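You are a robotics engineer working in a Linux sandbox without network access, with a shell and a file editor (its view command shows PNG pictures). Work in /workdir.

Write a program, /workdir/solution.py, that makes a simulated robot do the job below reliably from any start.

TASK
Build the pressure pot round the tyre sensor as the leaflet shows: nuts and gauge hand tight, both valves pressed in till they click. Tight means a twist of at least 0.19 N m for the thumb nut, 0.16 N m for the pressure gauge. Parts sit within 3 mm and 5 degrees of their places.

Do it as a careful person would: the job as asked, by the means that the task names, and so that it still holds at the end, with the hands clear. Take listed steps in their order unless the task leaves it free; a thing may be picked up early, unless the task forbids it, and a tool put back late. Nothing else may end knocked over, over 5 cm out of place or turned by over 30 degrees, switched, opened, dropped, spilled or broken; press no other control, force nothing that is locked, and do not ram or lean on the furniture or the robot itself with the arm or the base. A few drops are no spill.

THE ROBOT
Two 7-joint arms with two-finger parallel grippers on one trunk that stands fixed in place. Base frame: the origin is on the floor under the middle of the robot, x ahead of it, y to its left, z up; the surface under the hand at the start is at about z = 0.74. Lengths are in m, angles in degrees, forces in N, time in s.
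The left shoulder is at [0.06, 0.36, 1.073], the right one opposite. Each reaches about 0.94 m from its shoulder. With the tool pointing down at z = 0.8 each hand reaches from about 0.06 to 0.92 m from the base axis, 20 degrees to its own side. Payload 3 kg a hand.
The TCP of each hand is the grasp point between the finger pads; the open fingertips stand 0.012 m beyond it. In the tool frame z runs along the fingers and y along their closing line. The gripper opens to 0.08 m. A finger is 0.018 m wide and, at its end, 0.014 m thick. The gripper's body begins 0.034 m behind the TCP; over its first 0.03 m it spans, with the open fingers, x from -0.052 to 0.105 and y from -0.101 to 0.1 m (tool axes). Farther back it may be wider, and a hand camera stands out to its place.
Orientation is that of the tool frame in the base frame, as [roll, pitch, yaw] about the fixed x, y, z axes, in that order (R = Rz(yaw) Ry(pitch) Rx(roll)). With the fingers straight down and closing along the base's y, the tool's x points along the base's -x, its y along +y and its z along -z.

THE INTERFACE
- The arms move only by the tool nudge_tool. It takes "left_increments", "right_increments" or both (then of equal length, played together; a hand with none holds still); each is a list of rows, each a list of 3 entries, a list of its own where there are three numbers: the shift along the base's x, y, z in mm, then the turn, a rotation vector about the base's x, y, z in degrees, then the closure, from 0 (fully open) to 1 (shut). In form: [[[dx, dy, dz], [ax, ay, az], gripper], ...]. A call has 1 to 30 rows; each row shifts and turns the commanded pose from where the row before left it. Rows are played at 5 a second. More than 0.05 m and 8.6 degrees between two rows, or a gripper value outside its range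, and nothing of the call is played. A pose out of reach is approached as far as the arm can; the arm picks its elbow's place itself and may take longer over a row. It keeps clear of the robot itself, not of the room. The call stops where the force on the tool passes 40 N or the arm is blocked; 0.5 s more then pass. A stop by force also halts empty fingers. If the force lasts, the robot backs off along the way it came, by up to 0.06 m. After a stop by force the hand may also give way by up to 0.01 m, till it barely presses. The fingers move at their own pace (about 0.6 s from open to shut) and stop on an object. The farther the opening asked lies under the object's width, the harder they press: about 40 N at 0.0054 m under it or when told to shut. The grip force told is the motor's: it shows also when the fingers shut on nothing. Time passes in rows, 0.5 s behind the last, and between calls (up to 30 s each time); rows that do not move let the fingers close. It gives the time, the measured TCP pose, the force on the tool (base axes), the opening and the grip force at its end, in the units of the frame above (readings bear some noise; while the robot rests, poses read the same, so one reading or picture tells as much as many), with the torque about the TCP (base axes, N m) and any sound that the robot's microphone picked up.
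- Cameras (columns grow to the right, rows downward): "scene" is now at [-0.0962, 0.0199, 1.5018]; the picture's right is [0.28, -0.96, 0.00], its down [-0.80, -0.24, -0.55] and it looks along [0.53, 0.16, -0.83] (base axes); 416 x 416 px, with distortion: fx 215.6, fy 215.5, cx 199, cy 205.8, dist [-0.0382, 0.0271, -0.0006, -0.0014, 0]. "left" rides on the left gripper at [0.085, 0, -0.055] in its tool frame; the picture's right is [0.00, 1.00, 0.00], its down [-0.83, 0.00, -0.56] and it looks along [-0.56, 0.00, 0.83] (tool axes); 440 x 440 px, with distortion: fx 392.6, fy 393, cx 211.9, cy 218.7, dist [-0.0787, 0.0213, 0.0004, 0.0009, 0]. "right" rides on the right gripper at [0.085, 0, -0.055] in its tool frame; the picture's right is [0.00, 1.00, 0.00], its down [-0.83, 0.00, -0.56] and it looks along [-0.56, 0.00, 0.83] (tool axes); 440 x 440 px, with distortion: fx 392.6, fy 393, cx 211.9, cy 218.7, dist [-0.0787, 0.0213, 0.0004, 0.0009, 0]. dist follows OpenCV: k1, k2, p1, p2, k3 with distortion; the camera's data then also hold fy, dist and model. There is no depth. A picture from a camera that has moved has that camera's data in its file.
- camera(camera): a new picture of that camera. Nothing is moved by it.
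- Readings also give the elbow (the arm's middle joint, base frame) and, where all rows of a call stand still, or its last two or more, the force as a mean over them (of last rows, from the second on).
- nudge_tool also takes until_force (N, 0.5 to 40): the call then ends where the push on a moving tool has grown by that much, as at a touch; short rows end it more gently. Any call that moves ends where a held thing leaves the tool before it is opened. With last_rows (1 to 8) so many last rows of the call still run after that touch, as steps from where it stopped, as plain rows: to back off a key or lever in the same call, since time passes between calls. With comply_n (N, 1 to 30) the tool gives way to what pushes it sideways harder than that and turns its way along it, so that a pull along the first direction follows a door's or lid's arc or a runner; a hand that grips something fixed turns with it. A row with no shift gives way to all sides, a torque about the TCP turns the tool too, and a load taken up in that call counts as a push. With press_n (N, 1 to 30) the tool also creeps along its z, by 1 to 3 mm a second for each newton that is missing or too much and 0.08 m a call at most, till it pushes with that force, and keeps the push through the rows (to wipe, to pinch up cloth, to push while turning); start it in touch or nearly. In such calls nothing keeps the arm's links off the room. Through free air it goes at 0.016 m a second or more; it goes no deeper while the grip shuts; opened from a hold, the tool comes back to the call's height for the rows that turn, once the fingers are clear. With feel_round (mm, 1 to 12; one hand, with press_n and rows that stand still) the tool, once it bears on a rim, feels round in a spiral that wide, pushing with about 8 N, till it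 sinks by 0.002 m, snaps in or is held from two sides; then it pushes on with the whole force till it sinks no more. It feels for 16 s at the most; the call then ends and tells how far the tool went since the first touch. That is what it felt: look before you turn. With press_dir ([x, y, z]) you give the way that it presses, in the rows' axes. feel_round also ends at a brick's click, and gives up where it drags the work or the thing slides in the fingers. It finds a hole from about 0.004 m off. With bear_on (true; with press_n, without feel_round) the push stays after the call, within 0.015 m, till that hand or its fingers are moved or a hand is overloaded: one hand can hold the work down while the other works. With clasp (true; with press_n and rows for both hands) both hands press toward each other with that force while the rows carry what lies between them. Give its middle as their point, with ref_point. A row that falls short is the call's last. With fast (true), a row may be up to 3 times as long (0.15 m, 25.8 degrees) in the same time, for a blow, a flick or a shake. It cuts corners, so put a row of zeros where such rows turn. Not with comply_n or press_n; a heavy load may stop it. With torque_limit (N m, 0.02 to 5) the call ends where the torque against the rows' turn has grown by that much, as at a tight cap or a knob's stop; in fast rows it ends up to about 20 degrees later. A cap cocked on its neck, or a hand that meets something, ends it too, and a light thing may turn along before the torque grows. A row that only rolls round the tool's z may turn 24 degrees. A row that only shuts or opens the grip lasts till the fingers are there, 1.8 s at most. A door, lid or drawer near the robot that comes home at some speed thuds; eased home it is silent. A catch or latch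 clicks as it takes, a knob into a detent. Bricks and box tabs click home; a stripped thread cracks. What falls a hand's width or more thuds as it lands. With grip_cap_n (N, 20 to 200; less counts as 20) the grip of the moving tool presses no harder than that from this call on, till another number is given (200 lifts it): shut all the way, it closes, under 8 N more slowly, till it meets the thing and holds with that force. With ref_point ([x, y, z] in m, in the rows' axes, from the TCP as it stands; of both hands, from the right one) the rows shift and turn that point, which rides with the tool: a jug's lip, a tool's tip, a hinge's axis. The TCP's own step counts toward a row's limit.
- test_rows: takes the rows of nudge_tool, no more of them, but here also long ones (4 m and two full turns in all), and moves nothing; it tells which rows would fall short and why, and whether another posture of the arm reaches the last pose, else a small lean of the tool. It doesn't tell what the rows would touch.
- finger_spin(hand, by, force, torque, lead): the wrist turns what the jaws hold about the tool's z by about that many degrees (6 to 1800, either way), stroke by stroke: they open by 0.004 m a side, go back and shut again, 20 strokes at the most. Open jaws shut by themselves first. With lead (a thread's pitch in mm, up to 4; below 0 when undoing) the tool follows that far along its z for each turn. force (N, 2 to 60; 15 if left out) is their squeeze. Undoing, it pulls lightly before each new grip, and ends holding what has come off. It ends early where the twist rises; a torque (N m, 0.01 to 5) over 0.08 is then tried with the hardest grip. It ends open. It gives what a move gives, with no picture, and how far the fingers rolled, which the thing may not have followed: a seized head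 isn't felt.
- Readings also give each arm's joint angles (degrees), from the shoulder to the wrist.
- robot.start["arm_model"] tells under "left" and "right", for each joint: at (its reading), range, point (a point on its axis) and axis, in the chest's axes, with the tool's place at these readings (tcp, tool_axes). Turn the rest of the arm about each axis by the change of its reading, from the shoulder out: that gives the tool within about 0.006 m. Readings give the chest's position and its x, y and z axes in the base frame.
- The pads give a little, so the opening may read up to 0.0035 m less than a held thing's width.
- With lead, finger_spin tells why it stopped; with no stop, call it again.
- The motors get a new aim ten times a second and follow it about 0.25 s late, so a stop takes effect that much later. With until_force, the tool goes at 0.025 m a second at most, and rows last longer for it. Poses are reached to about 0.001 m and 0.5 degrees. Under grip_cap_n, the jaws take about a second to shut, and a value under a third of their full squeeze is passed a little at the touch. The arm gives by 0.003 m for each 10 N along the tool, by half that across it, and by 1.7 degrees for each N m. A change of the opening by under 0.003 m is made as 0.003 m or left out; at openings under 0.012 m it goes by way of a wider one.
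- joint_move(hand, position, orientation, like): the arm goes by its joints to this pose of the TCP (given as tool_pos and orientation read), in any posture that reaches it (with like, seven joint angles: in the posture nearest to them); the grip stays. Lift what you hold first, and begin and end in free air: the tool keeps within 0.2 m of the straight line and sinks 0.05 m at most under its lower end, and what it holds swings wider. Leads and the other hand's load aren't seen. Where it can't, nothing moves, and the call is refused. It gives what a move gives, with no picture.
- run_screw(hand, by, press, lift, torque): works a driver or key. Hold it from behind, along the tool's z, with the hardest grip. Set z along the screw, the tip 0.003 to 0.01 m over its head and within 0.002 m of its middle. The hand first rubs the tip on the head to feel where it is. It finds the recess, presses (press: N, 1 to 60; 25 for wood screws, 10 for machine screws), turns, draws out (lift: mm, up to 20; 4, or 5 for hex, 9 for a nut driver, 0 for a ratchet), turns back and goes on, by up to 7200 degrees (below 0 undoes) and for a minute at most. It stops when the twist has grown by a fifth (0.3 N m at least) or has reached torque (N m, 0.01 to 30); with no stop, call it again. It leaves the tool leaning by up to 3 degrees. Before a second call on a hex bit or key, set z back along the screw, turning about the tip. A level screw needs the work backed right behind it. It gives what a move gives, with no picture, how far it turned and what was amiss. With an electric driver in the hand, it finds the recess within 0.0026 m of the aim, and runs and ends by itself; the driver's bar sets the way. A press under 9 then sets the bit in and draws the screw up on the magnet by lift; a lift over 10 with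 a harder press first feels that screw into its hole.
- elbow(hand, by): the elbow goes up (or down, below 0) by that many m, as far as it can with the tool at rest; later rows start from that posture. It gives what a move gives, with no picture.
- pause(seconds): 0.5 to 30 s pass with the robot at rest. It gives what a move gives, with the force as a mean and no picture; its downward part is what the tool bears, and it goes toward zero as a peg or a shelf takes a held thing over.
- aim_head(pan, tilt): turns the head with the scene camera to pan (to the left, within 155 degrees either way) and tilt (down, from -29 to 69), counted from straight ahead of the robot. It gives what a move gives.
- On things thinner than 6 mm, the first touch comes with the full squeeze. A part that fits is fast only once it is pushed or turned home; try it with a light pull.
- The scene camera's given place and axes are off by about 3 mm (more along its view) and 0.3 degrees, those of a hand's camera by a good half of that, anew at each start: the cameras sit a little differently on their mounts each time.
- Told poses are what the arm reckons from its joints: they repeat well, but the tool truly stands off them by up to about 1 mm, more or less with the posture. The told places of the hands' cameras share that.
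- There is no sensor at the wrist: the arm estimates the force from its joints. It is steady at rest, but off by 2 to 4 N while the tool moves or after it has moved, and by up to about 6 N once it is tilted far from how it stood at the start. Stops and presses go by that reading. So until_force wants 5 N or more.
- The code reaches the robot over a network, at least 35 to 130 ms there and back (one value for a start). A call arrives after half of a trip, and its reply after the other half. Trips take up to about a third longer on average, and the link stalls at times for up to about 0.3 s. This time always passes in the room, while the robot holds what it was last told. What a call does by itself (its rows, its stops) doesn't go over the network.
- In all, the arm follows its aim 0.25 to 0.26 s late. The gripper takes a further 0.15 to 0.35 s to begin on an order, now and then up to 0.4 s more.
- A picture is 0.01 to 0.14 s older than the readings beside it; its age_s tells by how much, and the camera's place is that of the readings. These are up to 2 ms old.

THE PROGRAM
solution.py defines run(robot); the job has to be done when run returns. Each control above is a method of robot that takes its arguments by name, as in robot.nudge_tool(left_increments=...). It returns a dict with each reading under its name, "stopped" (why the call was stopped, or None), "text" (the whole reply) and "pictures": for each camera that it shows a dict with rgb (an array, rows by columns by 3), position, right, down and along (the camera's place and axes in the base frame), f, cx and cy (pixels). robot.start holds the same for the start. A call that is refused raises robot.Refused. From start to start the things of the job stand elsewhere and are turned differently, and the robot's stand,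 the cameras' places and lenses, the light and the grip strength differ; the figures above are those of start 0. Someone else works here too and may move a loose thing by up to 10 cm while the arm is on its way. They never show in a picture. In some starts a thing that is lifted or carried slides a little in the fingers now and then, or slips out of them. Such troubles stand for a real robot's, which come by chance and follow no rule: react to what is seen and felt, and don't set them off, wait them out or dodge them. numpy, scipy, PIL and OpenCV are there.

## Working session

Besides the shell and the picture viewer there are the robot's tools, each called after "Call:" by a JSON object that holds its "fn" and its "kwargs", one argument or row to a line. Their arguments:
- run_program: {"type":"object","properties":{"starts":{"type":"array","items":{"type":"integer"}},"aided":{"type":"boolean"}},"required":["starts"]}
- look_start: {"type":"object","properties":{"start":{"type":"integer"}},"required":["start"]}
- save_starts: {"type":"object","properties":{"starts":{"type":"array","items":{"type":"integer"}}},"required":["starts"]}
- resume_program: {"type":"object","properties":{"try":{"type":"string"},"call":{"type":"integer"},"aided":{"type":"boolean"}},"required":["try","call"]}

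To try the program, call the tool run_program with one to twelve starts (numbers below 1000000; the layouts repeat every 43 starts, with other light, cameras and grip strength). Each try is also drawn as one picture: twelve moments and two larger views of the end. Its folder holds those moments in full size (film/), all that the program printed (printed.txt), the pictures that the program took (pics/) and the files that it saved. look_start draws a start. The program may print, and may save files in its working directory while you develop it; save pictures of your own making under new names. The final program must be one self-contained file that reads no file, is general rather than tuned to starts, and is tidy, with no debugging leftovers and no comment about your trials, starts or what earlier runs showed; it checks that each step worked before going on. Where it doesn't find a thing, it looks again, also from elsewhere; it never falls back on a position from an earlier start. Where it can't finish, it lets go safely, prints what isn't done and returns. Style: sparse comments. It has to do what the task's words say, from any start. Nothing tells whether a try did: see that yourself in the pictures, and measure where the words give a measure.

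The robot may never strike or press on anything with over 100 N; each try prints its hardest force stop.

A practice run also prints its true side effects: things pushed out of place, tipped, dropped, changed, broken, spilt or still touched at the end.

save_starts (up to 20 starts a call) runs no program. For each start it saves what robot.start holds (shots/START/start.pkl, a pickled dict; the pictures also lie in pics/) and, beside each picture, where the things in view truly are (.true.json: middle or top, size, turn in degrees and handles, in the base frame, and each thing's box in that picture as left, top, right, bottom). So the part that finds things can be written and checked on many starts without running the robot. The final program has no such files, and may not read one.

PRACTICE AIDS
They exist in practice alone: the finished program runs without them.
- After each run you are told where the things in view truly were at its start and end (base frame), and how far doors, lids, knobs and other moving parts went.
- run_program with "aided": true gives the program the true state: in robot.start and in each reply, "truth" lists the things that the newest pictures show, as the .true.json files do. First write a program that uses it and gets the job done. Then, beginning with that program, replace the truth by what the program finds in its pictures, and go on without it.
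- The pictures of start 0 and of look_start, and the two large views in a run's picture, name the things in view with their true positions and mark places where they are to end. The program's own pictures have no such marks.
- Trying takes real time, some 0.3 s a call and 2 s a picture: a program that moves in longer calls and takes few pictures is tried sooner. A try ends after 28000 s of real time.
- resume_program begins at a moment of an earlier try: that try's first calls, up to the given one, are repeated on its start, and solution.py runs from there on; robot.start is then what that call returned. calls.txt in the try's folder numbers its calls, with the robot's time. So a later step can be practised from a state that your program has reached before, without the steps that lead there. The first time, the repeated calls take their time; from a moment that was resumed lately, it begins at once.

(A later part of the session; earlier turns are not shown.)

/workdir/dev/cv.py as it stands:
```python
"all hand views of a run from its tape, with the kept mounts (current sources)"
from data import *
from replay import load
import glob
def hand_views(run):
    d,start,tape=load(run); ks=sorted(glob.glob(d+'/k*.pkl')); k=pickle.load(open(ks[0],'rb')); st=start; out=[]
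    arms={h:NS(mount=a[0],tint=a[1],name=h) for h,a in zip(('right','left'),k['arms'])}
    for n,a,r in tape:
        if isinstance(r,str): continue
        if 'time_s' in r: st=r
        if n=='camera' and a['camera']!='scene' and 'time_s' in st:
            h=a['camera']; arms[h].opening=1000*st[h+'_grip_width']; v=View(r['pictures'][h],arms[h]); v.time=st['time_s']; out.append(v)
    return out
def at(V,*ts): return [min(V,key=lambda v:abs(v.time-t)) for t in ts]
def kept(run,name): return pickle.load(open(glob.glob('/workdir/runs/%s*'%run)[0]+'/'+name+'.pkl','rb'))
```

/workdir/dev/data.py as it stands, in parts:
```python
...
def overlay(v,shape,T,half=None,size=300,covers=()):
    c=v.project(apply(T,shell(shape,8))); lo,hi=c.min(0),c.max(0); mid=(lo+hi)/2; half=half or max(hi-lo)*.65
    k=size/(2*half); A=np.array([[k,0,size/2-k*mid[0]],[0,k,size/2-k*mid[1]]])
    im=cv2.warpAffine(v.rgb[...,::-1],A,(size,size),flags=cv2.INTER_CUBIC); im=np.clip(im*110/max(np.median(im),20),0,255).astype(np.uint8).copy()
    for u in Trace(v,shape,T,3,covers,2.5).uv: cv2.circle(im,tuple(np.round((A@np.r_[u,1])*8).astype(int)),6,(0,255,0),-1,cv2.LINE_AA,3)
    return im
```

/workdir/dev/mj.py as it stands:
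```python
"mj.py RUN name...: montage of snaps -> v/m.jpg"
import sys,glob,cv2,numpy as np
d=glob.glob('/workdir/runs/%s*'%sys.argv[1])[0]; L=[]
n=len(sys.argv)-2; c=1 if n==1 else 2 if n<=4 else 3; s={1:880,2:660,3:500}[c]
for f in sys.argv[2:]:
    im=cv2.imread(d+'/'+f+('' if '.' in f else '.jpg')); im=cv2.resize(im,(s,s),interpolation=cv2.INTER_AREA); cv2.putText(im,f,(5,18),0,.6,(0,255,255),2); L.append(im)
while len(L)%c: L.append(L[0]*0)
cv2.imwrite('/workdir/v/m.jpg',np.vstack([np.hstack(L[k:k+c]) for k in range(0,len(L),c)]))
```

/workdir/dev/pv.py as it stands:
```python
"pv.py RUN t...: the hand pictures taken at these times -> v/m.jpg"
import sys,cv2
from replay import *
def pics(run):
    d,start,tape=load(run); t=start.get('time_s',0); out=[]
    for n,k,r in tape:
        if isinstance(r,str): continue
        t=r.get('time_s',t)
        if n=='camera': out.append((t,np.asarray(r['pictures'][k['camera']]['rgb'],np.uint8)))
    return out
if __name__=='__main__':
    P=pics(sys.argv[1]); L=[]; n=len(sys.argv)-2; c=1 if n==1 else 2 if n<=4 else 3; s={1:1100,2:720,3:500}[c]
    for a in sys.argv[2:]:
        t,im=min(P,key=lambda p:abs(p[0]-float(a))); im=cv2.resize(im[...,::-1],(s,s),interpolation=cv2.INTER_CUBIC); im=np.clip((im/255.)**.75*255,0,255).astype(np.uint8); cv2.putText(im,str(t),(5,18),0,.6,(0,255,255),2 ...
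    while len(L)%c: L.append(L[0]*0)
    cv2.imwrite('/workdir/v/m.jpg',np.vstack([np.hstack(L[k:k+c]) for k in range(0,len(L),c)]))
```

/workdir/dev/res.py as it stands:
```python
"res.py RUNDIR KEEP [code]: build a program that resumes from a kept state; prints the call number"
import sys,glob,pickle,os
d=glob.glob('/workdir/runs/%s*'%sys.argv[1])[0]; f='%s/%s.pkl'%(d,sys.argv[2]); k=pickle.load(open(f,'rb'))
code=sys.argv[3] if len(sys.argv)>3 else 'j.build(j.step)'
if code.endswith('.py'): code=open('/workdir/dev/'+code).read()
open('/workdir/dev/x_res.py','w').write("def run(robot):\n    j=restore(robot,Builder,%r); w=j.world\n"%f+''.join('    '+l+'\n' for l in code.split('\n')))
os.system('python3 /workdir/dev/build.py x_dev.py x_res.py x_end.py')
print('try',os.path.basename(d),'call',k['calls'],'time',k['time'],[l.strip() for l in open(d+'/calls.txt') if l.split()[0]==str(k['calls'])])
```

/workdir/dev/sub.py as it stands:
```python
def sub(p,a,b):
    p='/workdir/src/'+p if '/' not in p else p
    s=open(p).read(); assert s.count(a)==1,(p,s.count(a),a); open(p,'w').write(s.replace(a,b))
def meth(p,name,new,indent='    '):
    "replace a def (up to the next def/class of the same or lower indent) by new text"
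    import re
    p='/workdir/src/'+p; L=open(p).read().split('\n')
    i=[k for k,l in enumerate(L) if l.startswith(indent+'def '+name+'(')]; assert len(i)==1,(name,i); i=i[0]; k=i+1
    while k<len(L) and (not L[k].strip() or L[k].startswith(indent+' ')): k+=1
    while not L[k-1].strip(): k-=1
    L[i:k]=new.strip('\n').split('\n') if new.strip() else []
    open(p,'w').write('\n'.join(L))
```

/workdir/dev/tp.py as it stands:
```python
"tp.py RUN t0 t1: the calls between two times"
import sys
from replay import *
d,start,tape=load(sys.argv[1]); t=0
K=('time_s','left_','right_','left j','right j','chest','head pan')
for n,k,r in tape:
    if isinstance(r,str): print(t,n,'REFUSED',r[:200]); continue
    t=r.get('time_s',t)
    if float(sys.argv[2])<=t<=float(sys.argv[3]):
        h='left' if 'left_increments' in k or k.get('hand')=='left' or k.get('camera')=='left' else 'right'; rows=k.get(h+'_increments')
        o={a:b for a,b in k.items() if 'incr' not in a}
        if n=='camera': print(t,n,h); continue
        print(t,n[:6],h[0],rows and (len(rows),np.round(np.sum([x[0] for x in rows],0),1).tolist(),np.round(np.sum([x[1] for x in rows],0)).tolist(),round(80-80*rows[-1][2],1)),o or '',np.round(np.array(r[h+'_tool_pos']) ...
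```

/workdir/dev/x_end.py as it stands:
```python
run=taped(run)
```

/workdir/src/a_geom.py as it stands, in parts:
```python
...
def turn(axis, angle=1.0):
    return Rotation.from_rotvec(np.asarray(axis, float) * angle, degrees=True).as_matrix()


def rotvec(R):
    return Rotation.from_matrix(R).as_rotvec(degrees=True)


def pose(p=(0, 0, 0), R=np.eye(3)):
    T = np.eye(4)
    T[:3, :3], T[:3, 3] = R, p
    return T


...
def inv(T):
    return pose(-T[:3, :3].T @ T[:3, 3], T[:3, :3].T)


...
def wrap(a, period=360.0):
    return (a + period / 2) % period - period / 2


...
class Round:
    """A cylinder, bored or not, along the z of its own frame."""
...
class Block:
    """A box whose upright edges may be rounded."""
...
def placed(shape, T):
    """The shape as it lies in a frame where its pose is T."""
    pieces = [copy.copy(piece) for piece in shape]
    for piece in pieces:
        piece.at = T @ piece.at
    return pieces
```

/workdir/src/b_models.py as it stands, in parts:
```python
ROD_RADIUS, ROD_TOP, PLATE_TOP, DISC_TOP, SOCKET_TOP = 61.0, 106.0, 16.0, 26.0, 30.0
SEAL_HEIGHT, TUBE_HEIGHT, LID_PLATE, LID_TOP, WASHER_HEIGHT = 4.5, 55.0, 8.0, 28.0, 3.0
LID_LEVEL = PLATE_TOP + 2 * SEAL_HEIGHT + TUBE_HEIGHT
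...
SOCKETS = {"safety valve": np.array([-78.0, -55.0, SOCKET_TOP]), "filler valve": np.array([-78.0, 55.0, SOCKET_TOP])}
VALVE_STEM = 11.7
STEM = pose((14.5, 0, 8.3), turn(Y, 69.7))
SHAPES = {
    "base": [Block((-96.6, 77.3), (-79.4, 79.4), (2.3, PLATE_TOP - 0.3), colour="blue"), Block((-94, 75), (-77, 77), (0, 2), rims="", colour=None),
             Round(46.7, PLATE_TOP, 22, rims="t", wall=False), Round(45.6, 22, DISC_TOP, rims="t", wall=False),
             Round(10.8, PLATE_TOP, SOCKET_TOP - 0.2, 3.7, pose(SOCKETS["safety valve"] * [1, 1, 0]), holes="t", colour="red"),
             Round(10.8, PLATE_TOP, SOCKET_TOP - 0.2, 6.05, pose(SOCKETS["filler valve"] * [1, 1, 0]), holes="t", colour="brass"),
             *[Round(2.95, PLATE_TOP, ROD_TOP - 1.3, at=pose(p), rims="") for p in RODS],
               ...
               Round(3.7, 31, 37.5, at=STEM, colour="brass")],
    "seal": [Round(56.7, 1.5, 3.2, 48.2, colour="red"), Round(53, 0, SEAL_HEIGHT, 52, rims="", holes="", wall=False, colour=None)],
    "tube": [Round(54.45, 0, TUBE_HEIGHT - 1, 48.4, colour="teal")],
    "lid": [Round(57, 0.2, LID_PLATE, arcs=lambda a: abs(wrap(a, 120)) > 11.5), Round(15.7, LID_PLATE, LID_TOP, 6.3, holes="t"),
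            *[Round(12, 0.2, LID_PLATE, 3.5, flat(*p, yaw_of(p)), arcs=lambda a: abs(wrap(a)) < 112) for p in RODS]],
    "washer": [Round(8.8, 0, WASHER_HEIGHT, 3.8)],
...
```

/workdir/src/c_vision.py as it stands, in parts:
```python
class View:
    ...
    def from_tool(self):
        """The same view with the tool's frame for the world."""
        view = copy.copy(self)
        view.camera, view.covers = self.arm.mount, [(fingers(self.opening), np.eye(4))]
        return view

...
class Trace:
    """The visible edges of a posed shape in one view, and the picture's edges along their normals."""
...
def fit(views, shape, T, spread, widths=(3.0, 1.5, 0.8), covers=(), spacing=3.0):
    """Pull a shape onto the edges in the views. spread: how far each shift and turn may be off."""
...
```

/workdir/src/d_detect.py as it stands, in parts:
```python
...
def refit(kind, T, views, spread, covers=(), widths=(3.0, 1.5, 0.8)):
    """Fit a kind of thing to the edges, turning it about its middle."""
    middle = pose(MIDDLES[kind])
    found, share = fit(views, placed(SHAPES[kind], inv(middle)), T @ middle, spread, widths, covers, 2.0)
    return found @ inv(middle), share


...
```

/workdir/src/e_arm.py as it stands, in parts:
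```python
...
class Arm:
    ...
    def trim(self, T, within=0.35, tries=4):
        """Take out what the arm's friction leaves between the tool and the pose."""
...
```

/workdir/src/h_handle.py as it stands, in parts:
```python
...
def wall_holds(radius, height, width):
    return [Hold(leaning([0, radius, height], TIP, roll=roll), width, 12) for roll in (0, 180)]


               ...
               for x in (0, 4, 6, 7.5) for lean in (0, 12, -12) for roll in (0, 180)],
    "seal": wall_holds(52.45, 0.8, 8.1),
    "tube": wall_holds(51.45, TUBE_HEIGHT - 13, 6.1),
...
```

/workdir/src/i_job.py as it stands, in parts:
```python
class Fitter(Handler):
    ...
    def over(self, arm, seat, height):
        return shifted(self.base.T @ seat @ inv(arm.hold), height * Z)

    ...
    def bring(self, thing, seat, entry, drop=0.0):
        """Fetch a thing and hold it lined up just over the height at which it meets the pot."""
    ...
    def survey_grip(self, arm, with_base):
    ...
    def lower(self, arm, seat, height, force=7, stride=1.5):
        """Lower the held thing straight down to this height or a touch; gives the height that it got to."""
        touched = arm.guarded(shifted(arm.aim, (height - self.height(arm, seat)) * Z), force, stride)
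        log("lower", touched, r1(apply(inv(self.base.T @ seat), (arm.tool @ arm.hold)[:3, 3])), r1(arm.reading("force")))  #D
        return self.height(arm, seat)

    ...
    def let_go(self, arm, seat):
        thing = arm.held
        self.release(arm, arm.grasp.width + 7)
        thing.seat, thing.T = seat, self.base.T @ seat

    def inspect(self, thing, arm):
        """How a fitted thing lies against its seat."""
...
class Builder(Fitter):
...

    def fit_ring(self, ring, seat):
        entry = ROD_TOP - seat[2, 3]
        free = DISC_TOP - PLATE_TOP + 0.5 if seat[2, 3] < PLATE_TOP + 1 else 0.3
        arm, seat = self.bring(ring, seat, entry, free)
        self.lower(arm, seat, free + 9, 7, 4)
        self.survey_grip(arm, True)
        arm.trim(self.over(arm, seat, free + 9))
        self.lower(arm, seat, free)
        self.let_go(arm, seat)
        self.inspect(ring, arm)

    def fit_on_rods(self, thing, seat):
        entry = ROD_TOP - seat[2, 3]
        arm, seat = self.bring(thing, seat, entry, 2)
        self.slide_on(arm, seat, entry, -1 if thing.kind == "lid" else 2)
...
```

View /workdir/v/m.jpg

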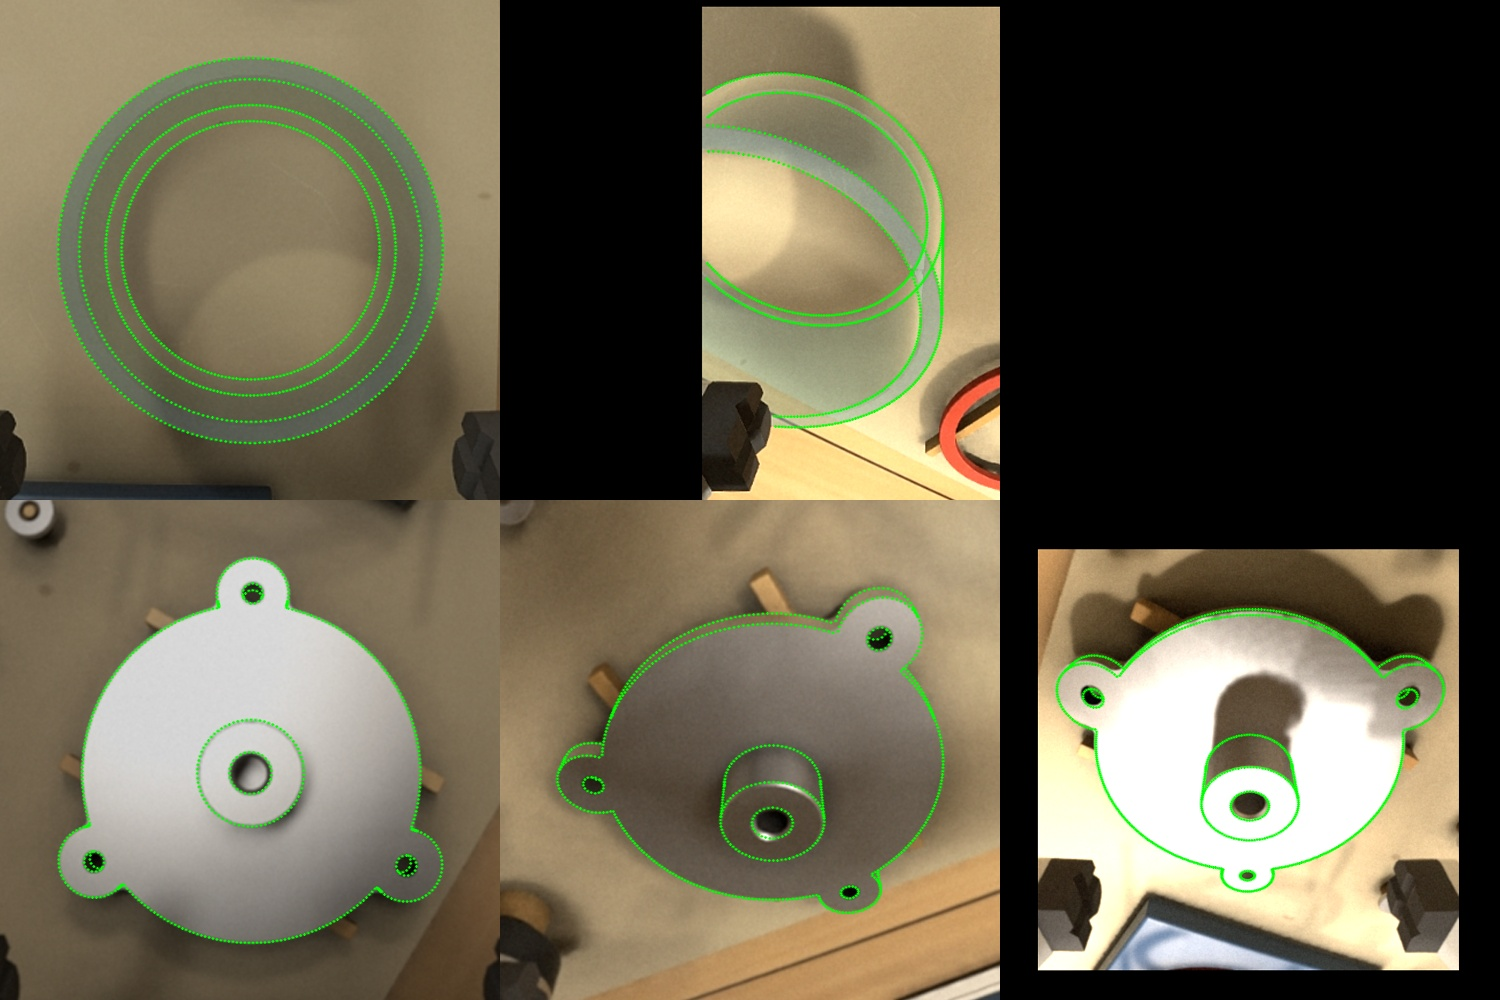

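```bash
cd /workdir/dev; cat > e2.py <<'E'
from sub import *
sub('b_models.py','''    "seal": [Round(56.7, 1.5, 3.2, 48.2, colour="red"), Round(53, 0, SEAL_HEIGHT, 52, rims="", holes="", wall=False, colour=None)],''','''    "seal": [Round(56.4, 0.3, SEAL_HEIGHT - 0.6, 48.3, colour="red")],''')
sub('b_models.py','= 4.5, 55.0, 8.0','= 5.0, 55.0, 8.0')
sub('b_models.py','''Round(57, 0.2, LID_PLATE, arcs=lambda a: abs(wrap(a, 120)) > 11.5), Round(15.7, LID_PLATE, LID_TOP, 6.3, holes="t"),
            *[Round(12, 0.2, LID_PLATE, 3.5,''','''Round(56.9, 0.2, LID_PLATE - 0.3, arcs=lambda a: abs(wrap(a, 120)) > 11.5),
            Round(16.1, LID_PLATE - 0.3, LID_TOP - 0.8, 6.35, holes="t"),
            *[Round(12, 0.2, LID_PLATE - 0.3, 3.45,''')
E
python3 e2.py; cat > b3.py <<'E'
from cv import *
six=lambda T:np.round(np.r_[T[:3,3],rotvec(T[:3,:3])],1).tolist()
V=hand_views('027'); ims=[]
for ts,side in (((356.4,357.7,365.9),1),((457.3,458.5),-1)):
  for v in at(V,*ts):
    loc=v.from_tool(); hold=pose((0,52.35*side,12.8),turn(X,180)); pinch=pose((0,0,10))
    for spread in ([1,.15,1,.5,3,.5],[1,.3,.3,1,1,1],[3,1,3,3,3,3]):
        T,sh=fit([loc],placed(SHAPES['seal'],inv(pinch)@hold),pinch,spread,(6,4,2,1.2,.8),spacing=2.5); H=T@inv(pinch)@hold
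        print(v.time,spread,round(sh,2),'centre',(H[:3,3]-hold[:3,3]).round(2),'axis',(H[:3,2]*57.3)[:2].round(1))
    ims.append(overlay(loc,SHAPES['seal'],H,half=None,size=500)) if 0 else None
    im=cv2.resize(np.clip(v.rgb[...,::-1]*1.3,0,255).astype(np.uint8),(750,750),interpolation=cv2.INTER_CUBIC)
    for u in Trace(loc,SHAPES['seal'],H,3).uv: cv2.circle(im,tuple(np.round(((u+.5)*750/440-.5)*8).astype(int)),6,(0,255,0),-1,cv2.LINE_AA,3)
  ims.append(im)
cv2.imwrite('/workdir/v/m.jpg',np.hstack(ims))
E
python3 b3.py
```

```text
356.4 [1, 0.15, 1, 0.5, 3, 0.5] 0.86 centre [ 0.93 -0.44 -0.07] axis [-0.1 -0.2]
356.4 [1, 0.3, 0.3, 1, 1, 1] 0.87 centre [ 1.   -0.49 -0.15] axis [-0.1 -0.2]
356.4 [3, 1, 3, 3, 3, 3] 0.87 centre [ 1.01 -0.51 -0.17] axis [-0.1 -0.2]
357.7 [1, 0.15, 1, 0.5, 3, 0.5] 0.87 centre [ 0.96 -0.44 -0.08] axis [-0.1 -0.2]
357.7 [1, 0.3, 0.3, 1, 1, 1] 0.87 centre [ 1.   -0.49 -0.15] axis [-0.1 -0.2]
357.7 [3, 1, 3, 3, 3, 3] 0.87 centre [ 1.03 -0.51 -0.18] axis [-0.2 -0.2]
365.9 [1, 0.15, 1, 0.5, 3, 0.5] 0.76 centre [ 0.91 -0.5  -0.01] axis [-0.1 -0.1]
365.9 [1, 0.3, 0.3, 1, 1, 1] 0.76 centre [ 0.94 -0.55 -0.05] axis [-0.1 -0.1]
365.9 [3, 1, 3, 3, 3, 3] 0.76 centre [ 0.95 -0.56 -0.07] axis [-0.1 -0.1]
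457.3 [1, 0.15, 1, 0.5, 3, 0.5] 0.79 centre [-1.17  0.5   0.56] axis [-0.8  0.4]
457.3 [1, 0.3, 0.3, 1, 1, 1] 0.8 centre [-0.73  0.65  0.14] axis [-1.1  0.4]
457.3 [3, 1, 3, 3, 3, 3] 0.82 centre [-1.13  0.63  0.47] axis [-0.9  0.4]
458.5 [1, 0.15, 1, 0.5, 3, 0.5] 0.81 centre [-1.18  0.51  0.53] axis [-0.8  0.4]
458.5 [1, 0.3, 0.3, 1, 1, 1] 0.81 centre [-0.74  0.65  0.12] axis [-1.   0.4]
458.5 [3, 1, 3, 3, 3, 3] 0.83 centre [-1.16  0.63  0.47] axis [-0.9  0.4]
```

```bash
cd /workdir/dev; cat > b4.py <<'E'
from cv import *
six=lambda T:np.round(np.r_[T[:3,3],rotvec(T[:3,:3])],1).tolist()
V=hand_views('027'); k=kept('027','k04_step'); B=[t['T'] for t in k['things'] if t['kind']=='base'][0]
vs=at(V,379.3,383); cov=[(SHAPES[t['kind']],t['T']) for t in k['things'] if t['kind'] in('base','sensor')]
for lift in (0,4,8):
    T,sh=refit('seal',B@pose((0,0,16+lift)),vs,[1.5,1.5,2,2,2,2],cov,(4,3,2,1.2,.8)); print(round(sh,2),six(inv(B)@T))
cv2.imwrite('/workdir/v/m.jpg',np.hstack([overlay(v,SHAPES['seal'],T,size=750,covers=cov) for v in vs]))
E
python3 b4.py; python3 tp.py 027 365 376 | cut -c1-200
```

```text
0.72 [-0.7, 1.5, 21.1, -4.9, -1.3, -0.0]
0.72 [-0.7, 1.5, 21.2, -5.0, -1.2, 0.0]
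0.72 [-0.7, 1.5, 21.2, -5.0, -1.2, -0.0]
365.9 nudge_ l (19, [0.0, 0.0, -73.5], [-0.0, -0.0, 0.0], 0.0) {'until_force': 7} [594.7, 72.3, 797.4] F [0.0, 1.1, -0.2] Tz -0.21 w 7.3 36.7 
365.9 camera left
367.1 nudge_ l (1, [-0.0, 0.3, 0.9], [-0.0, -0.0, 0.0], 0.0)  [594.9, 72.3, 798.8] F [1.5, 1.8, 0.6] Tz -0.21 w 7.3 37.0 
368.0 nudge_ l (1, [-0.2, 0.3, -0.1], [0.0, 0.0, 0.0], 0.0)  [594.8, 72.4, 798.6] F [1.3, 1.9, 0.8] Tz -0.2 w 7.3 36.7 
368.8 nudge_ l (1, [-0.1, 0.2, 0.1], [0.0, 0.0, 0.0], 0.0)  [594.6, 73.3, 798.7] F [0.5, 0.6, 0.1] Tz -0.23 w 7.3 36.9 
369.8 nudge_ l (1, [0.0, -0.4, -0.0], [0.0, 0.0, 0.0], 0.0)  [594.3, 73.1, 798.6] F [-0.3, 1.1, -0.3] Tz -0.24 w 7.3 37.3 
371.6 nudge_ l (6, [0.0, 0.0, -9.0], [-0.0, -0.0, 0.0], 0.0) {'until_force': 7} [594.1, 72.6, 789.4] F [0.8, -0.5, 1.3] Tz -0.24 w 7.3 37.0 
373.1 nudge_ l (1, [0.0, 0.0, 0.0], [0.0, 0.0, 0.0], 15.1)  [594.0, 72.6, 789.5] F [0.8, -0.6, 1.5] Tz -0.24 w 15.3 0.0 
374.2 nudge_ l (2, [-0.5, 0.2, 14.0], [-0.0, -0.0, 0.0], 15.1)  [593.8, 72.9, 803.2] F [0.4, 1.2, 0.6] Tz -0.23 w 15.3 0.1 
375.2 nudge_ l (2, [-1.1, 0.5, 31.0], [-0.0, -0.0, 0.0], 15.1)  [592.6, 73.2, 833.9] F [0.8, 0.1, 0.4] Tz -0.29 w 15.3 0.0 
```

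View /workdir/v/m.jpg

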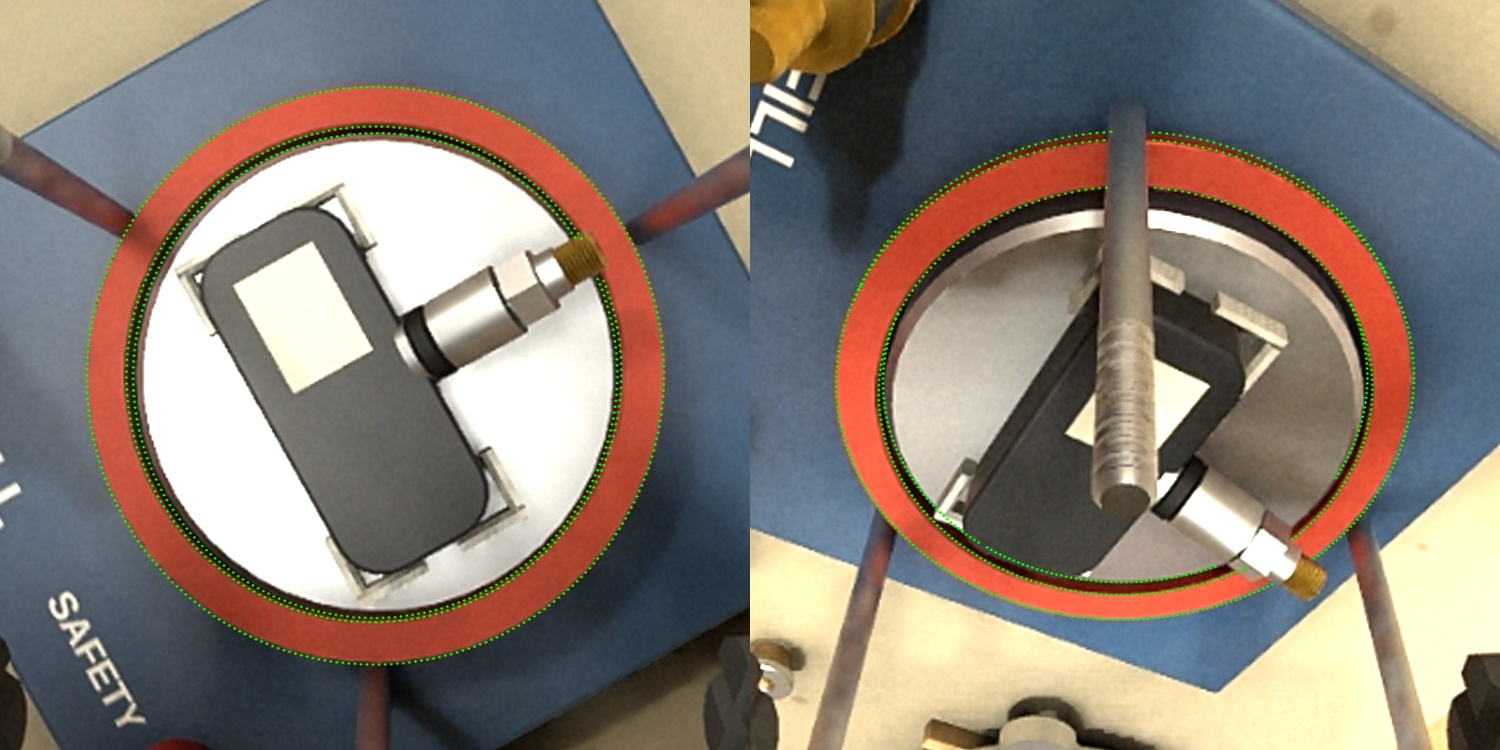

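```bash
cd /workdir/dev; cat > e3.py <<'E'
from sub import *
sub('h_handle.py','wall_holds(52.45, 0.8, 8.1)','wall_holds(52.35, 1.5, 8.1)')
sub('b_models.py','''             Round(10.8, PLATE_TOP, SOCKET_TOP - 0.2, 3.7,''','''             Block((-23.5, 11.5), (-36, 36), (DISC_TOP, DISC_TOP + BRACKET_HEIGHT), rims="", colour=None),
             Round(10.8, PLATE_TOP, SOCKET_TOP - 0.2, 3.7,''')
sub('b_models.py','VALVE_STEM = 11.7','VALVE_STEM, BRACKET_HEIGHT = 11.7, 6.0')
sub('h_handle.py','[1, 0.15, 1, 0.5, 3, 0.5]','[1, 0.3, 1, 0.7, 3, 0.7]')
meth('i_job.py','fit_ring','''
    def fit_ring(self, ring, seat):
        entry = ROD_TOP - seat[2, 3]
        drop = DISC_TOP - PLATE_TOP - 1 if seat[2, 3] < PLATE_TOP + 1 else 0.3
        arm, seat = self.bring(ring, seat, entry, drop)
        near = max(drop, DISC_TOP - seat[2, 3]) + 4
        self.lower(arm, seat, near, 7, 4)
        self.survey_grip(arm, True)
        arm.trim(self.over(arm, seat, near))
        self.lower(arm, seat, drop - 3)
        self.survey_grip(arm, True)
        self.let_go(arm, seat)
        self.inspect(ring, arm)
''')
E
python3 e3.py && python3 res.py 027 k03_step
```

```text
try 027_start1 call 170 time 325.1 ['170 325.2 s camera']
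```

Call:
{"fn": "resume_program", "kwargs": {
  "try": "027_start1",
  "call": 170
}}

```text
start 1: the program ran to its end; ended at 552 s after 159 calls; force stops 0; side effects: pot washer1 is still touched; picture: runs/028_start1/film.png
truly, at the start (base frame, m): pot base middle [0.637, 0.066, 0.804], turned -91.0 degrees; sealed tyre sensor middle [0.563, 0.219, 0.764], turned 65.0 degrees; rubber seal middle [0.735, 0.395, 0.761], turned -91.0 degrees; pot tube middle [0.718, 0.233, 0.778], turned 6.0 degrees; rubber seal middle [0.585, 0.397, 0.761], turned -91.0 degrees; pot lid middle [0.733, -0.125, 0.773], turned -91.0 degrees; thick washer middle [0.61, -0.084, 0.76], turned -91.0 degrees; thick washer middle [0.61, -0.139, 0.76], turned -91.0 degrees; thick washer middle [0.609, -0.194, 0.76], turned -91.0 degrees; thumb nut middle [0.498, -0.248, 0.758], turned 89.0 degrees; thumb nut middle [0.517, -0.007, 0.758], turned 40.0 degrees; thumb nut middle [0.652, -0.307, 0.758], turned 127.0 degrees; pressure gauge middle [0.739, -0.265, 0.776], turned -91.0 degrees; filler valve middle [0.497, -0.315, 0.76], turned 36.0 degrees; safety valve middle [0.57, -0.209, 0.76], turned 27.0 degrees; beige parts board middle [0.647, 0.066, 0.753], turned -91.0 degrees
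truly, at the end (base frame, m): pot base middle [0.637, 0.066, 0.804], turned -91.0 degrees; sealed tyre sensor middle [0.563, 0.219, 0.764], turned 65.0 degrees; rubber seal middle [0.647, 0.066, 0.829], turned 172.0 degrees; pot tube middle [0.646, 0.066, 0.799], turned -1.0 degrees; rubber seal middle [0.647, 0.066, 0.769], turned -127.0 degrees; pot lid middle [0.656, 0.066, 0.846], turned -90.0 degrees; thick washer middle [0.707, 0.063, 0.863], turned -136.0 degrees; thumb nut middle [0.498, -0.249, 0.758], turned 89.0 degrees; thumb nut middle [0.517, -0.007, 0.758], turned 40.0 degrees; filler valve middle [0.568, 0.122, 0.798], turned 143.0 degrees; safety valve middle [0.568, 0.012, 0.788], turned -98.0 degrees; beige parts board middle [0.647, 0.066, 0.753], turned -91.0 degrees; pressure pot leaflet middle [0.983, 0.063, 0.873], turned -86.0 degrees
ect 0.73 [-0.5, -0.2, 0.3, -0.2, -0.5, -0.0]
 370 STEP 4 tube
 391 fetched left 2.0 open 5.8 [20.9, 47.0, 54.0, 37.4, 176.1, 0.0]
 394 grip 0.53 [-0.4, 0.4, -0.2, -0.0, -0.1, -0.2] 5.8
 394 base 0.71 [-0.2, 0.5, 0.1, -0.0, 0.0, 0.0]
 395 grip 0.52 [-0.0, 0.0, 0.0, -0.0, -0.0, -0.0] 5.8
 395 base 0.71 [-0.2, -0.3, 0.2, -0.0, 0.0, -0.0]
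 403 lower False [0.3, 0.1, 8.4] [-0.8, 0.3, -0.3]
 403 grip 0.58 [0.1, 0.0, -0.0, 0.0, 0.0, 0.0] 5.8
 403 base 0.65 [0.4, -0.6, -0.5, -0.1, 0.0, -0.0]
 410 lower True [0.4, -0.2, 0.8] [-0.1, 0.8, -0.2]
 410 grip 0.49 [0.2, 0.0, -0.2, 0.1, -0.2, 0.1] 5.8
 410 base 0.64 [0.0, 0.1, 0.3, -0.0, 0.0, -0.0]
 420 base 0.73 [-0.2, 0.5, -0.1, 0.0, -0.1, 0.1]
 420 inspect 0.57 [-0.9, -0.9, 0.5, -0.2, 0.2, 0.0]
 420 STEP 5 seal
 444 fetched left 0.5 open 5.8 [-51.2, 10.9, 13.5, 113.3, -139.9, -0.0]
 448 grip 0.86 [0.0, 0.6, 0.1, 0.5, -0.2, -0.0] 5.8
 448 base 0.7 [-0.2, 0.1, 0.5, 0.1, 0.0, 0.0]
 449 grip 0.87 [0.0, 0.0, -0.0, 0.0, 0.1, 0.0] 5.8
 449 base 0.7 [-0.3, -0.1, 0.1, 0.0, 0.1, -0.0]
 455 lower False [-0.2, -0.2, 4.8] [0.5, 0.1, 0.9]
 455 grip 0.77 [-0.0, -0.0, 0.0, -0.1, -0.0, -0.0] 5.8
 455 base 0.69 [0.2, 0.1, -0.1, -0.0, 0.1, 0.1]
 461 lower True [-0.1, 0.4, 0.3] [-0.4, -1.5, 1.1]
 461 grip 0.77 [0.0, -0.0, -0.1, -0.0, -0.0, 0.0] 5.8
 461 base 0.71 [0.1, -0.1, 0.2, 0.0, 0.1, -0.0]
 471 base 0.71 [0.3, -0.5, -0.7, -0.1, -0.1, -0.1]
 471 inspect 0.7 [-0.0, -0.8, 0.3, 0.1, -0.0, 0.0]
 471 STEP 6 lid
 500 fetched right 1.2 open 30.3 [0.0, 0.0, 24.0, 178.5, -23.5, 0.0]
 501 elbow 29.9 [7.0, 48.0, 15.0, 87.0, -15.0, 47.0, -136.0] [15.0, 47.0, 6.0, 88.0, -6.0, 46.0, -141.0] [0.2, 0.4, 1.5, -0.3, -0.1, 0.2]
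 504 grip 0.63 [-0.2, 0.2, -0.4, 0.2, 0.1, -2.7] 30.3
 504 base 0.66 [0.6, 1.3, 0.0, -0.0, -0.0, 0.4]
 506 grip 0.61 [-0.0, -0.0, 0.0, -0.0, -0.0, -0.0] 30.3
 507 grip 0.61 [0.0, 0.0, -0.0, 0.0, 0.0, -0.0] 30.3
 512 lower False [0.1, -0.0, 19.8] [0.0, -0.3, -1.7]
 514 lower False [0.6, -0.1, 1.3] [-1.8, -1.7, 1.5]
 524 base 0.69 [0.8, -0.5, 0.7, -0.0, -0.1, -0.2]
 524 inspect 0.69 [0.4, -0.1, 0.5, -0.0, -0.1, 0.3]
 524 STEP 7 washer
 546 fetched right 2.3 open 16.6 [0.0, 0.0, 11.3, 68.9, -166.3, -0.0]
 550 grip 0.44 [-0.4, 0.2, -1.2, -0.7, -0.6, -0.0] 16.6
 550 base 0.59 [-0.7, -0.1, -0.1, 0.0, 0.0, -0.0]
 551 grip 0.49 [-0.1, -0.4, -0.5, -0.7, 0.5, 0.0] 16.6
 551 base 0.39 [0.8, -0.1, 0.0, 0.0, 0.0, -0.0]
CRASH Trouble('the base has been moved') survey_grip:1547 < bring:1536 < fit_on_rods:1680 < build:1703 < run:1761 < run:1750
```

```bash
cd /workdir; head -16 runs/028_start1/printed.txt; ls runs/028_start1/*.jpg | tr '\n' ' ' | sed 's/runs.028_start1.//g'; head -3 runs/028_start1/calls.txt; sed -n 165,175p runs/028_start1/calls.txt; python3 dev/mj.py 028 03_in 05_in 06_in 07_551
```

```text
 326 STEP 3 seal
 343 fetched left 4.2 open 5.8 [51.2, -10.9, 13.5, 139.9, 113.3, 0.0]
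 347 grip 0.83 [-0.1, 0.6, -0.6, 0.2, 0.5, 0.0] 5.8
 347 base 0.73 [0.3, 0.4, 0.3, 0.1, -0.0, -0.1]
 348 grip 0.83 [0.1, 0.0, -0.2, 0.0, 0.1, 0.1] 5.8
 348 base 0.73 [0.1, 0.0, 0.1, 0.1, -0.0, 0.0]
 354 lower False [-1.1, -0.3, 14.2] [-0.6, 1.1, 0.5]
 354 grip 0.73 [0.0, -0.0, -0.1, 0.2, -0.1, -0.0] 5.8
 354 base 0.75 [0.2, 0.0, -0.2, 0.0, 0.1, -0.2]
 359 lower True [0.3, -0.3, 10.5] [-0.9, 0.5, 1.3]
 359 grip 0.73 [0.0, -0.0, -0.0, -0.1, 0.0, 0.0] 5.8
 359 base 0.73 [0.2, -0.3, -0.1, -0.0, 0.1, 0.0]
 370 base 0.77 [-1.0, -0.5, -0.3, -0.0, 0.1, 0.1]
 370 inspect 0.73 [-0.5, -0.2, 0.3, -0.2, -0.5, -0.0]
 370 STEP 4 tube
 391 fetched left 2.0 open 5.8 [20.9, 47.0, 54.0, 37.4, 176.1, 0.0]
03_347.jpg 03_348.jpg 03_354.jpg 03_359.jpg 03_in.jpg 04_394.jpg 04_395.jpg 04_403.jpg 04_410.jpg 04_in.jpg 05_448.jpg 05_449.jpg 05_455.jpg 05_461.jpg 05_in.jpg 06_504.jpg 06_506.jpg 06_507.jpg 06_in.jpg 07_550.jpg 1 2.2 s nudge_tool
2 4.4 s nudge_tool
3 5.6 s aim_head
165 318.3 s nudge_tool
166 319.7 s nudge_tool
167 323.0 s nudge_tool
168 323.1 s camera
169 325.9 s nudge_tool
170 326.0 s camera
171 330.0 s nudge_tool
172 330.2 s camera
173 332.4 s nudge_tool
174 332.5 s camera
175 335.5 s nudge_tool[ WARN:0@0.032] global loadsave.cpp:275 findDecoder imread_('/workdir/runs/028_start1/07_551.jpg'): can't open/read file: check file path/integrity
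Traceback (most recent call last):
  File "/workdir/dev/mj.py", line 6, in <module>
    im=cv2.imread(d+'/'+f+('' if '.' in f else '.jpg')); im=cv2.resize(im,(s,s),interpolation=cv2.INTER_AREA); cv2.putText(im,f,(5,18),0,.6,(0,255,255),2); L.append(im)
                                                            ~~~~~~~~~~^^^^^^^^^^^^^^^^^^^^^^^^^^^^^^^^^^^^^^^
cv2.error: OpenCV(4.12.0) /io/opencv/modules/imgproc/src/resize.cpp:4208: error: (-215:Assertion failed) !ssize.empty() in function 'resize'
```

```bash
cd /workdir; python3 dev/mj.py 028 03_in 05_in 06_in 07_550; diff <(head -170 runs/028_start1/calls.txt) <(head -170 runs/027_start1/calls.txt) | grep -c '^<'; paste <(head -170 runs/028_start1/calls.txt) <(head -170 runs/027_start1/calls.txt) | sed -n '30,170p' | awk 'NR%8==0'
```

```text
41
37 67.5 s nudge_tool	37 67.5 s nudge_tool
45 80.6 s camera	45 80.6 s camera
53 105.6 s nudge_tool	53 105.6 s nudge_tool
61 122.7 s nudge_tool	61 122.7 s nudge_tool
69 131.6 s nudge_tool	69 131.6 s nudge_tool
77 149.0 s nudge_tool	77 149.0 s nudge_tool
85 191.0 s nudge_tool	85 191.0 s nudge_tool
93 202.3 s nudge_tool	93 202.3 s nudge_tool
101 211.5 s camera	101 211.5 s camera
109 226.3 s nudge_tool	109 226.3 s nudge_tool
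117 239.2 s nudge_tool	117 239.2 s nudge_tool
125 255.6 s nudge_tool	125 255.8 s nudge_tool
133 264.8 s nudge_tool	133 264.8 s nudge_tool
141 276.6 s nudge_tool	141 276.6 s nudge_tool
149 294.6 s camera	149 293.7 s camera
157 309.7 s camera	157 309.4 s camera
165 318.3 s nudge_tool	165 317.9 s nudge_tool
```

View /workdir/v/m.jpg

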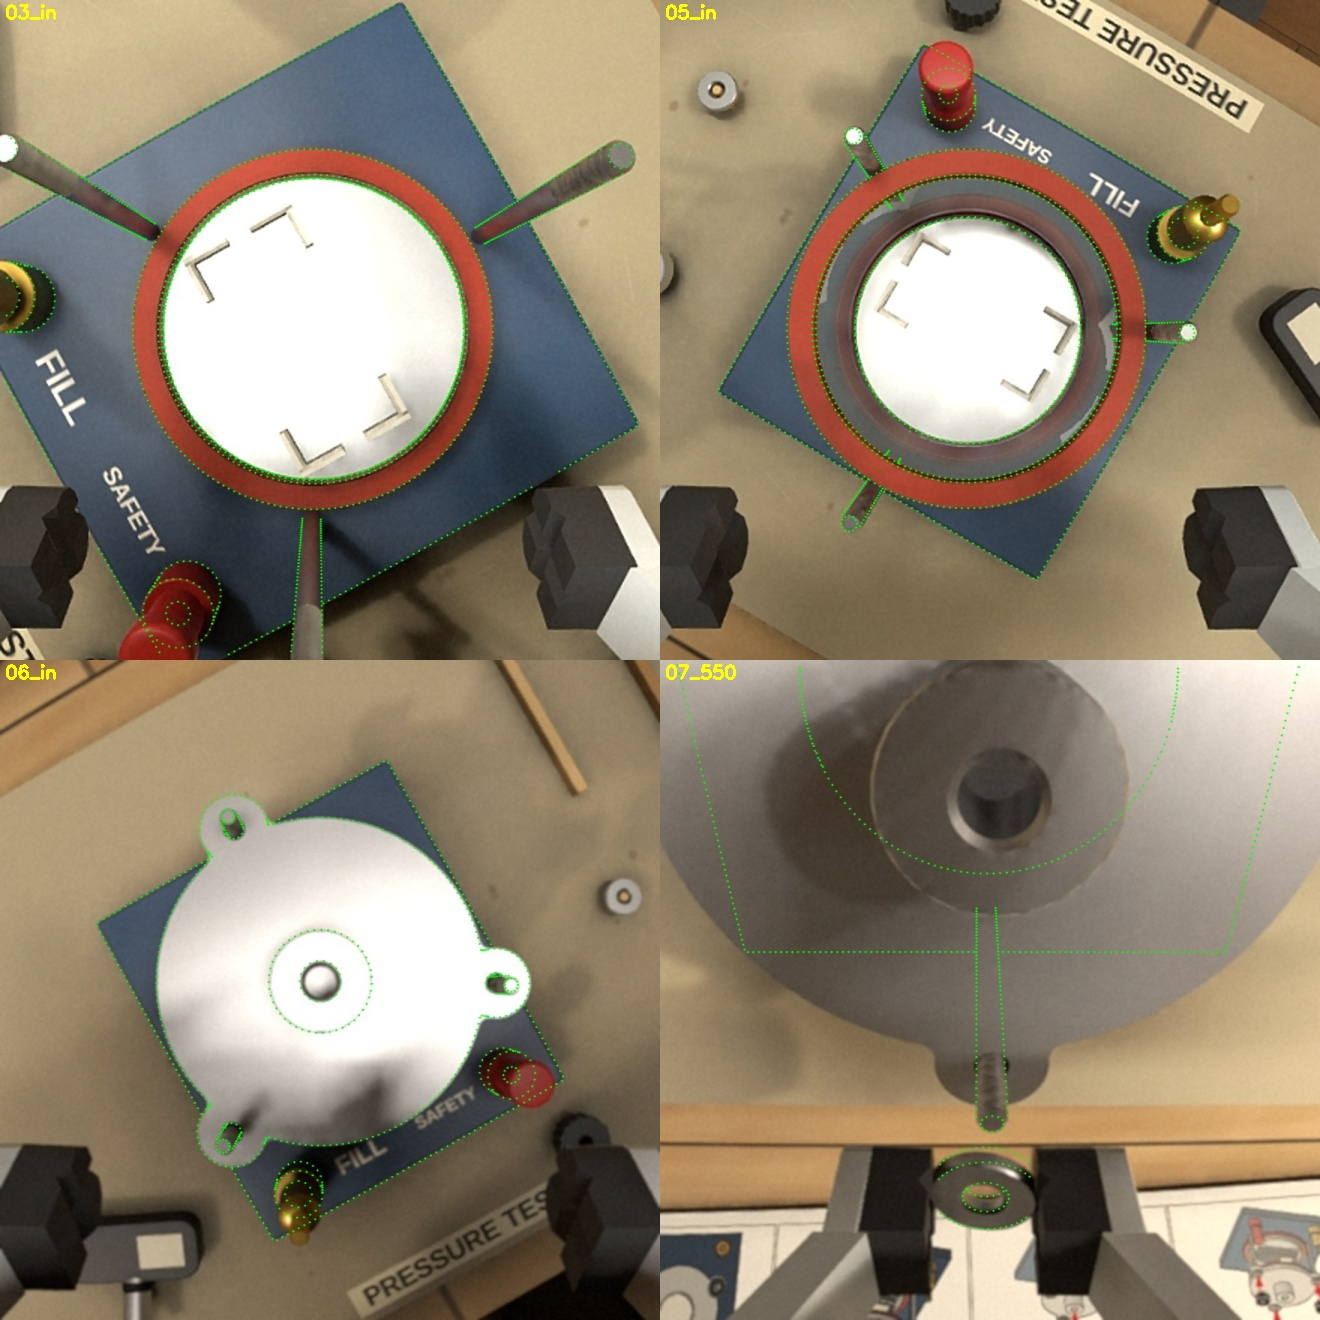

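```bash
cd /workdir/dev; python3 tp.py 028 534 552 | cut -c1-200; python3 - <<'E'
from pv import *
P=pics('028'); L=[]
for t,im in P[-3:]:
    print(t); L.append(np.clip((cv2.resize(im[250:430,120:300,::-1] if t>545 else im[130:310,120:300,::-1],(520,520),interpolation=cv2.INTER_CUBIC)/255.)**.7*255,0,255).astype(np.uint8))
cv2.imwrite('/workdir/v/m.jpg',np.hstack(L))
E
```

```text
536.9 nudge_ r (17, [-1.8, -1.2, -10.5], [-5.0, -5.0, -135.0], 80.0)  [609.1, -139.9, 814.2] F [-0.5, -1.8, 0.1] Tz 0.05 w 79.3 0.0 
536.9 camera right
538.8 nudge_ r (1, [0.0, 0.0, 0.0], [0.0, 0.0, 0.0], 27.6)  [609.1, -140.2, 814.1] F [-0.5, -1.3, -0.3] Tz 0.03 w 27.1 0.0 
539.6 nudge_ r (1, [0.2, -0.1, -7.5], [0.0, -0.0, -0.0], 27.6)  [609.5, -141.2, 806.8] F [-1.4, -1.5, 2.1] Tz 0.28 w 27.1 0.0 
542.2 nudge_ r (10, [0.4, 0.4, -37.0], [-0.0, -0.0, -0.0], 27.6) {'until_force': 9} [609.7, -140.4, 769.4] F [0.0, -0.7, 1.4] Tz 0.24 w 27.1 0.0 
543.0 nudge_ r (1, [-0.2, 1.2, 0.0], [-0.0, 0.0, 0.0], 27.6)  [609.7, -139.5, 769.6] F [-0.9, -1.2, 0.2] Tz 0.27 w 27.1 0.0 
543.9 nudge_ r (1, [-0.2, 0.6, -0.1], [0.0, 0.0, 0.0], 27.6)  [609.4, -138.5, 769.7] F [-1.4, -1.1, 0.1] Tz 0.24 w 27.1 0.0 
545.1 nudge_ r (1, [0.0, 0.0, 0.0], [0.0, 0.0, 0.0], 0.0)  [609.4, -138.5, 769.6] F [-1.8, -1.3, 0.0] Tz 0.25 w 16.6 37.1 
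546.6 nudge_ r (4, [0.0, 0.0, 30.0], [-0.0, -0.0, -0.0], 0.0)  [609.2, -138.8, 799.0] F [0.0, 0.4, -0.5] Tz -0.1 w 16.6 36.8 
550.3 nudge_ r (11, [99.7, 202.4, 78.7], [-0.0, 1.0, -46.0], 0.0)  [708.4, 63.6, 879.2] F [-1.5, -0.2, -0.1] Tz 0.2 w 16.6 36.7 
550.3 camera right
551.4 nudge_ r (1, [-1.1, -0.3, -8.3], [-1.0, 1.0, -0.0], 0.0)  [707.1, 62.8, 870.0] F [0.3, -1.2, 1.2] Tz 0.05 w 16.6 37.0 
551.4 camera right
536.9
550.3
551.4
```

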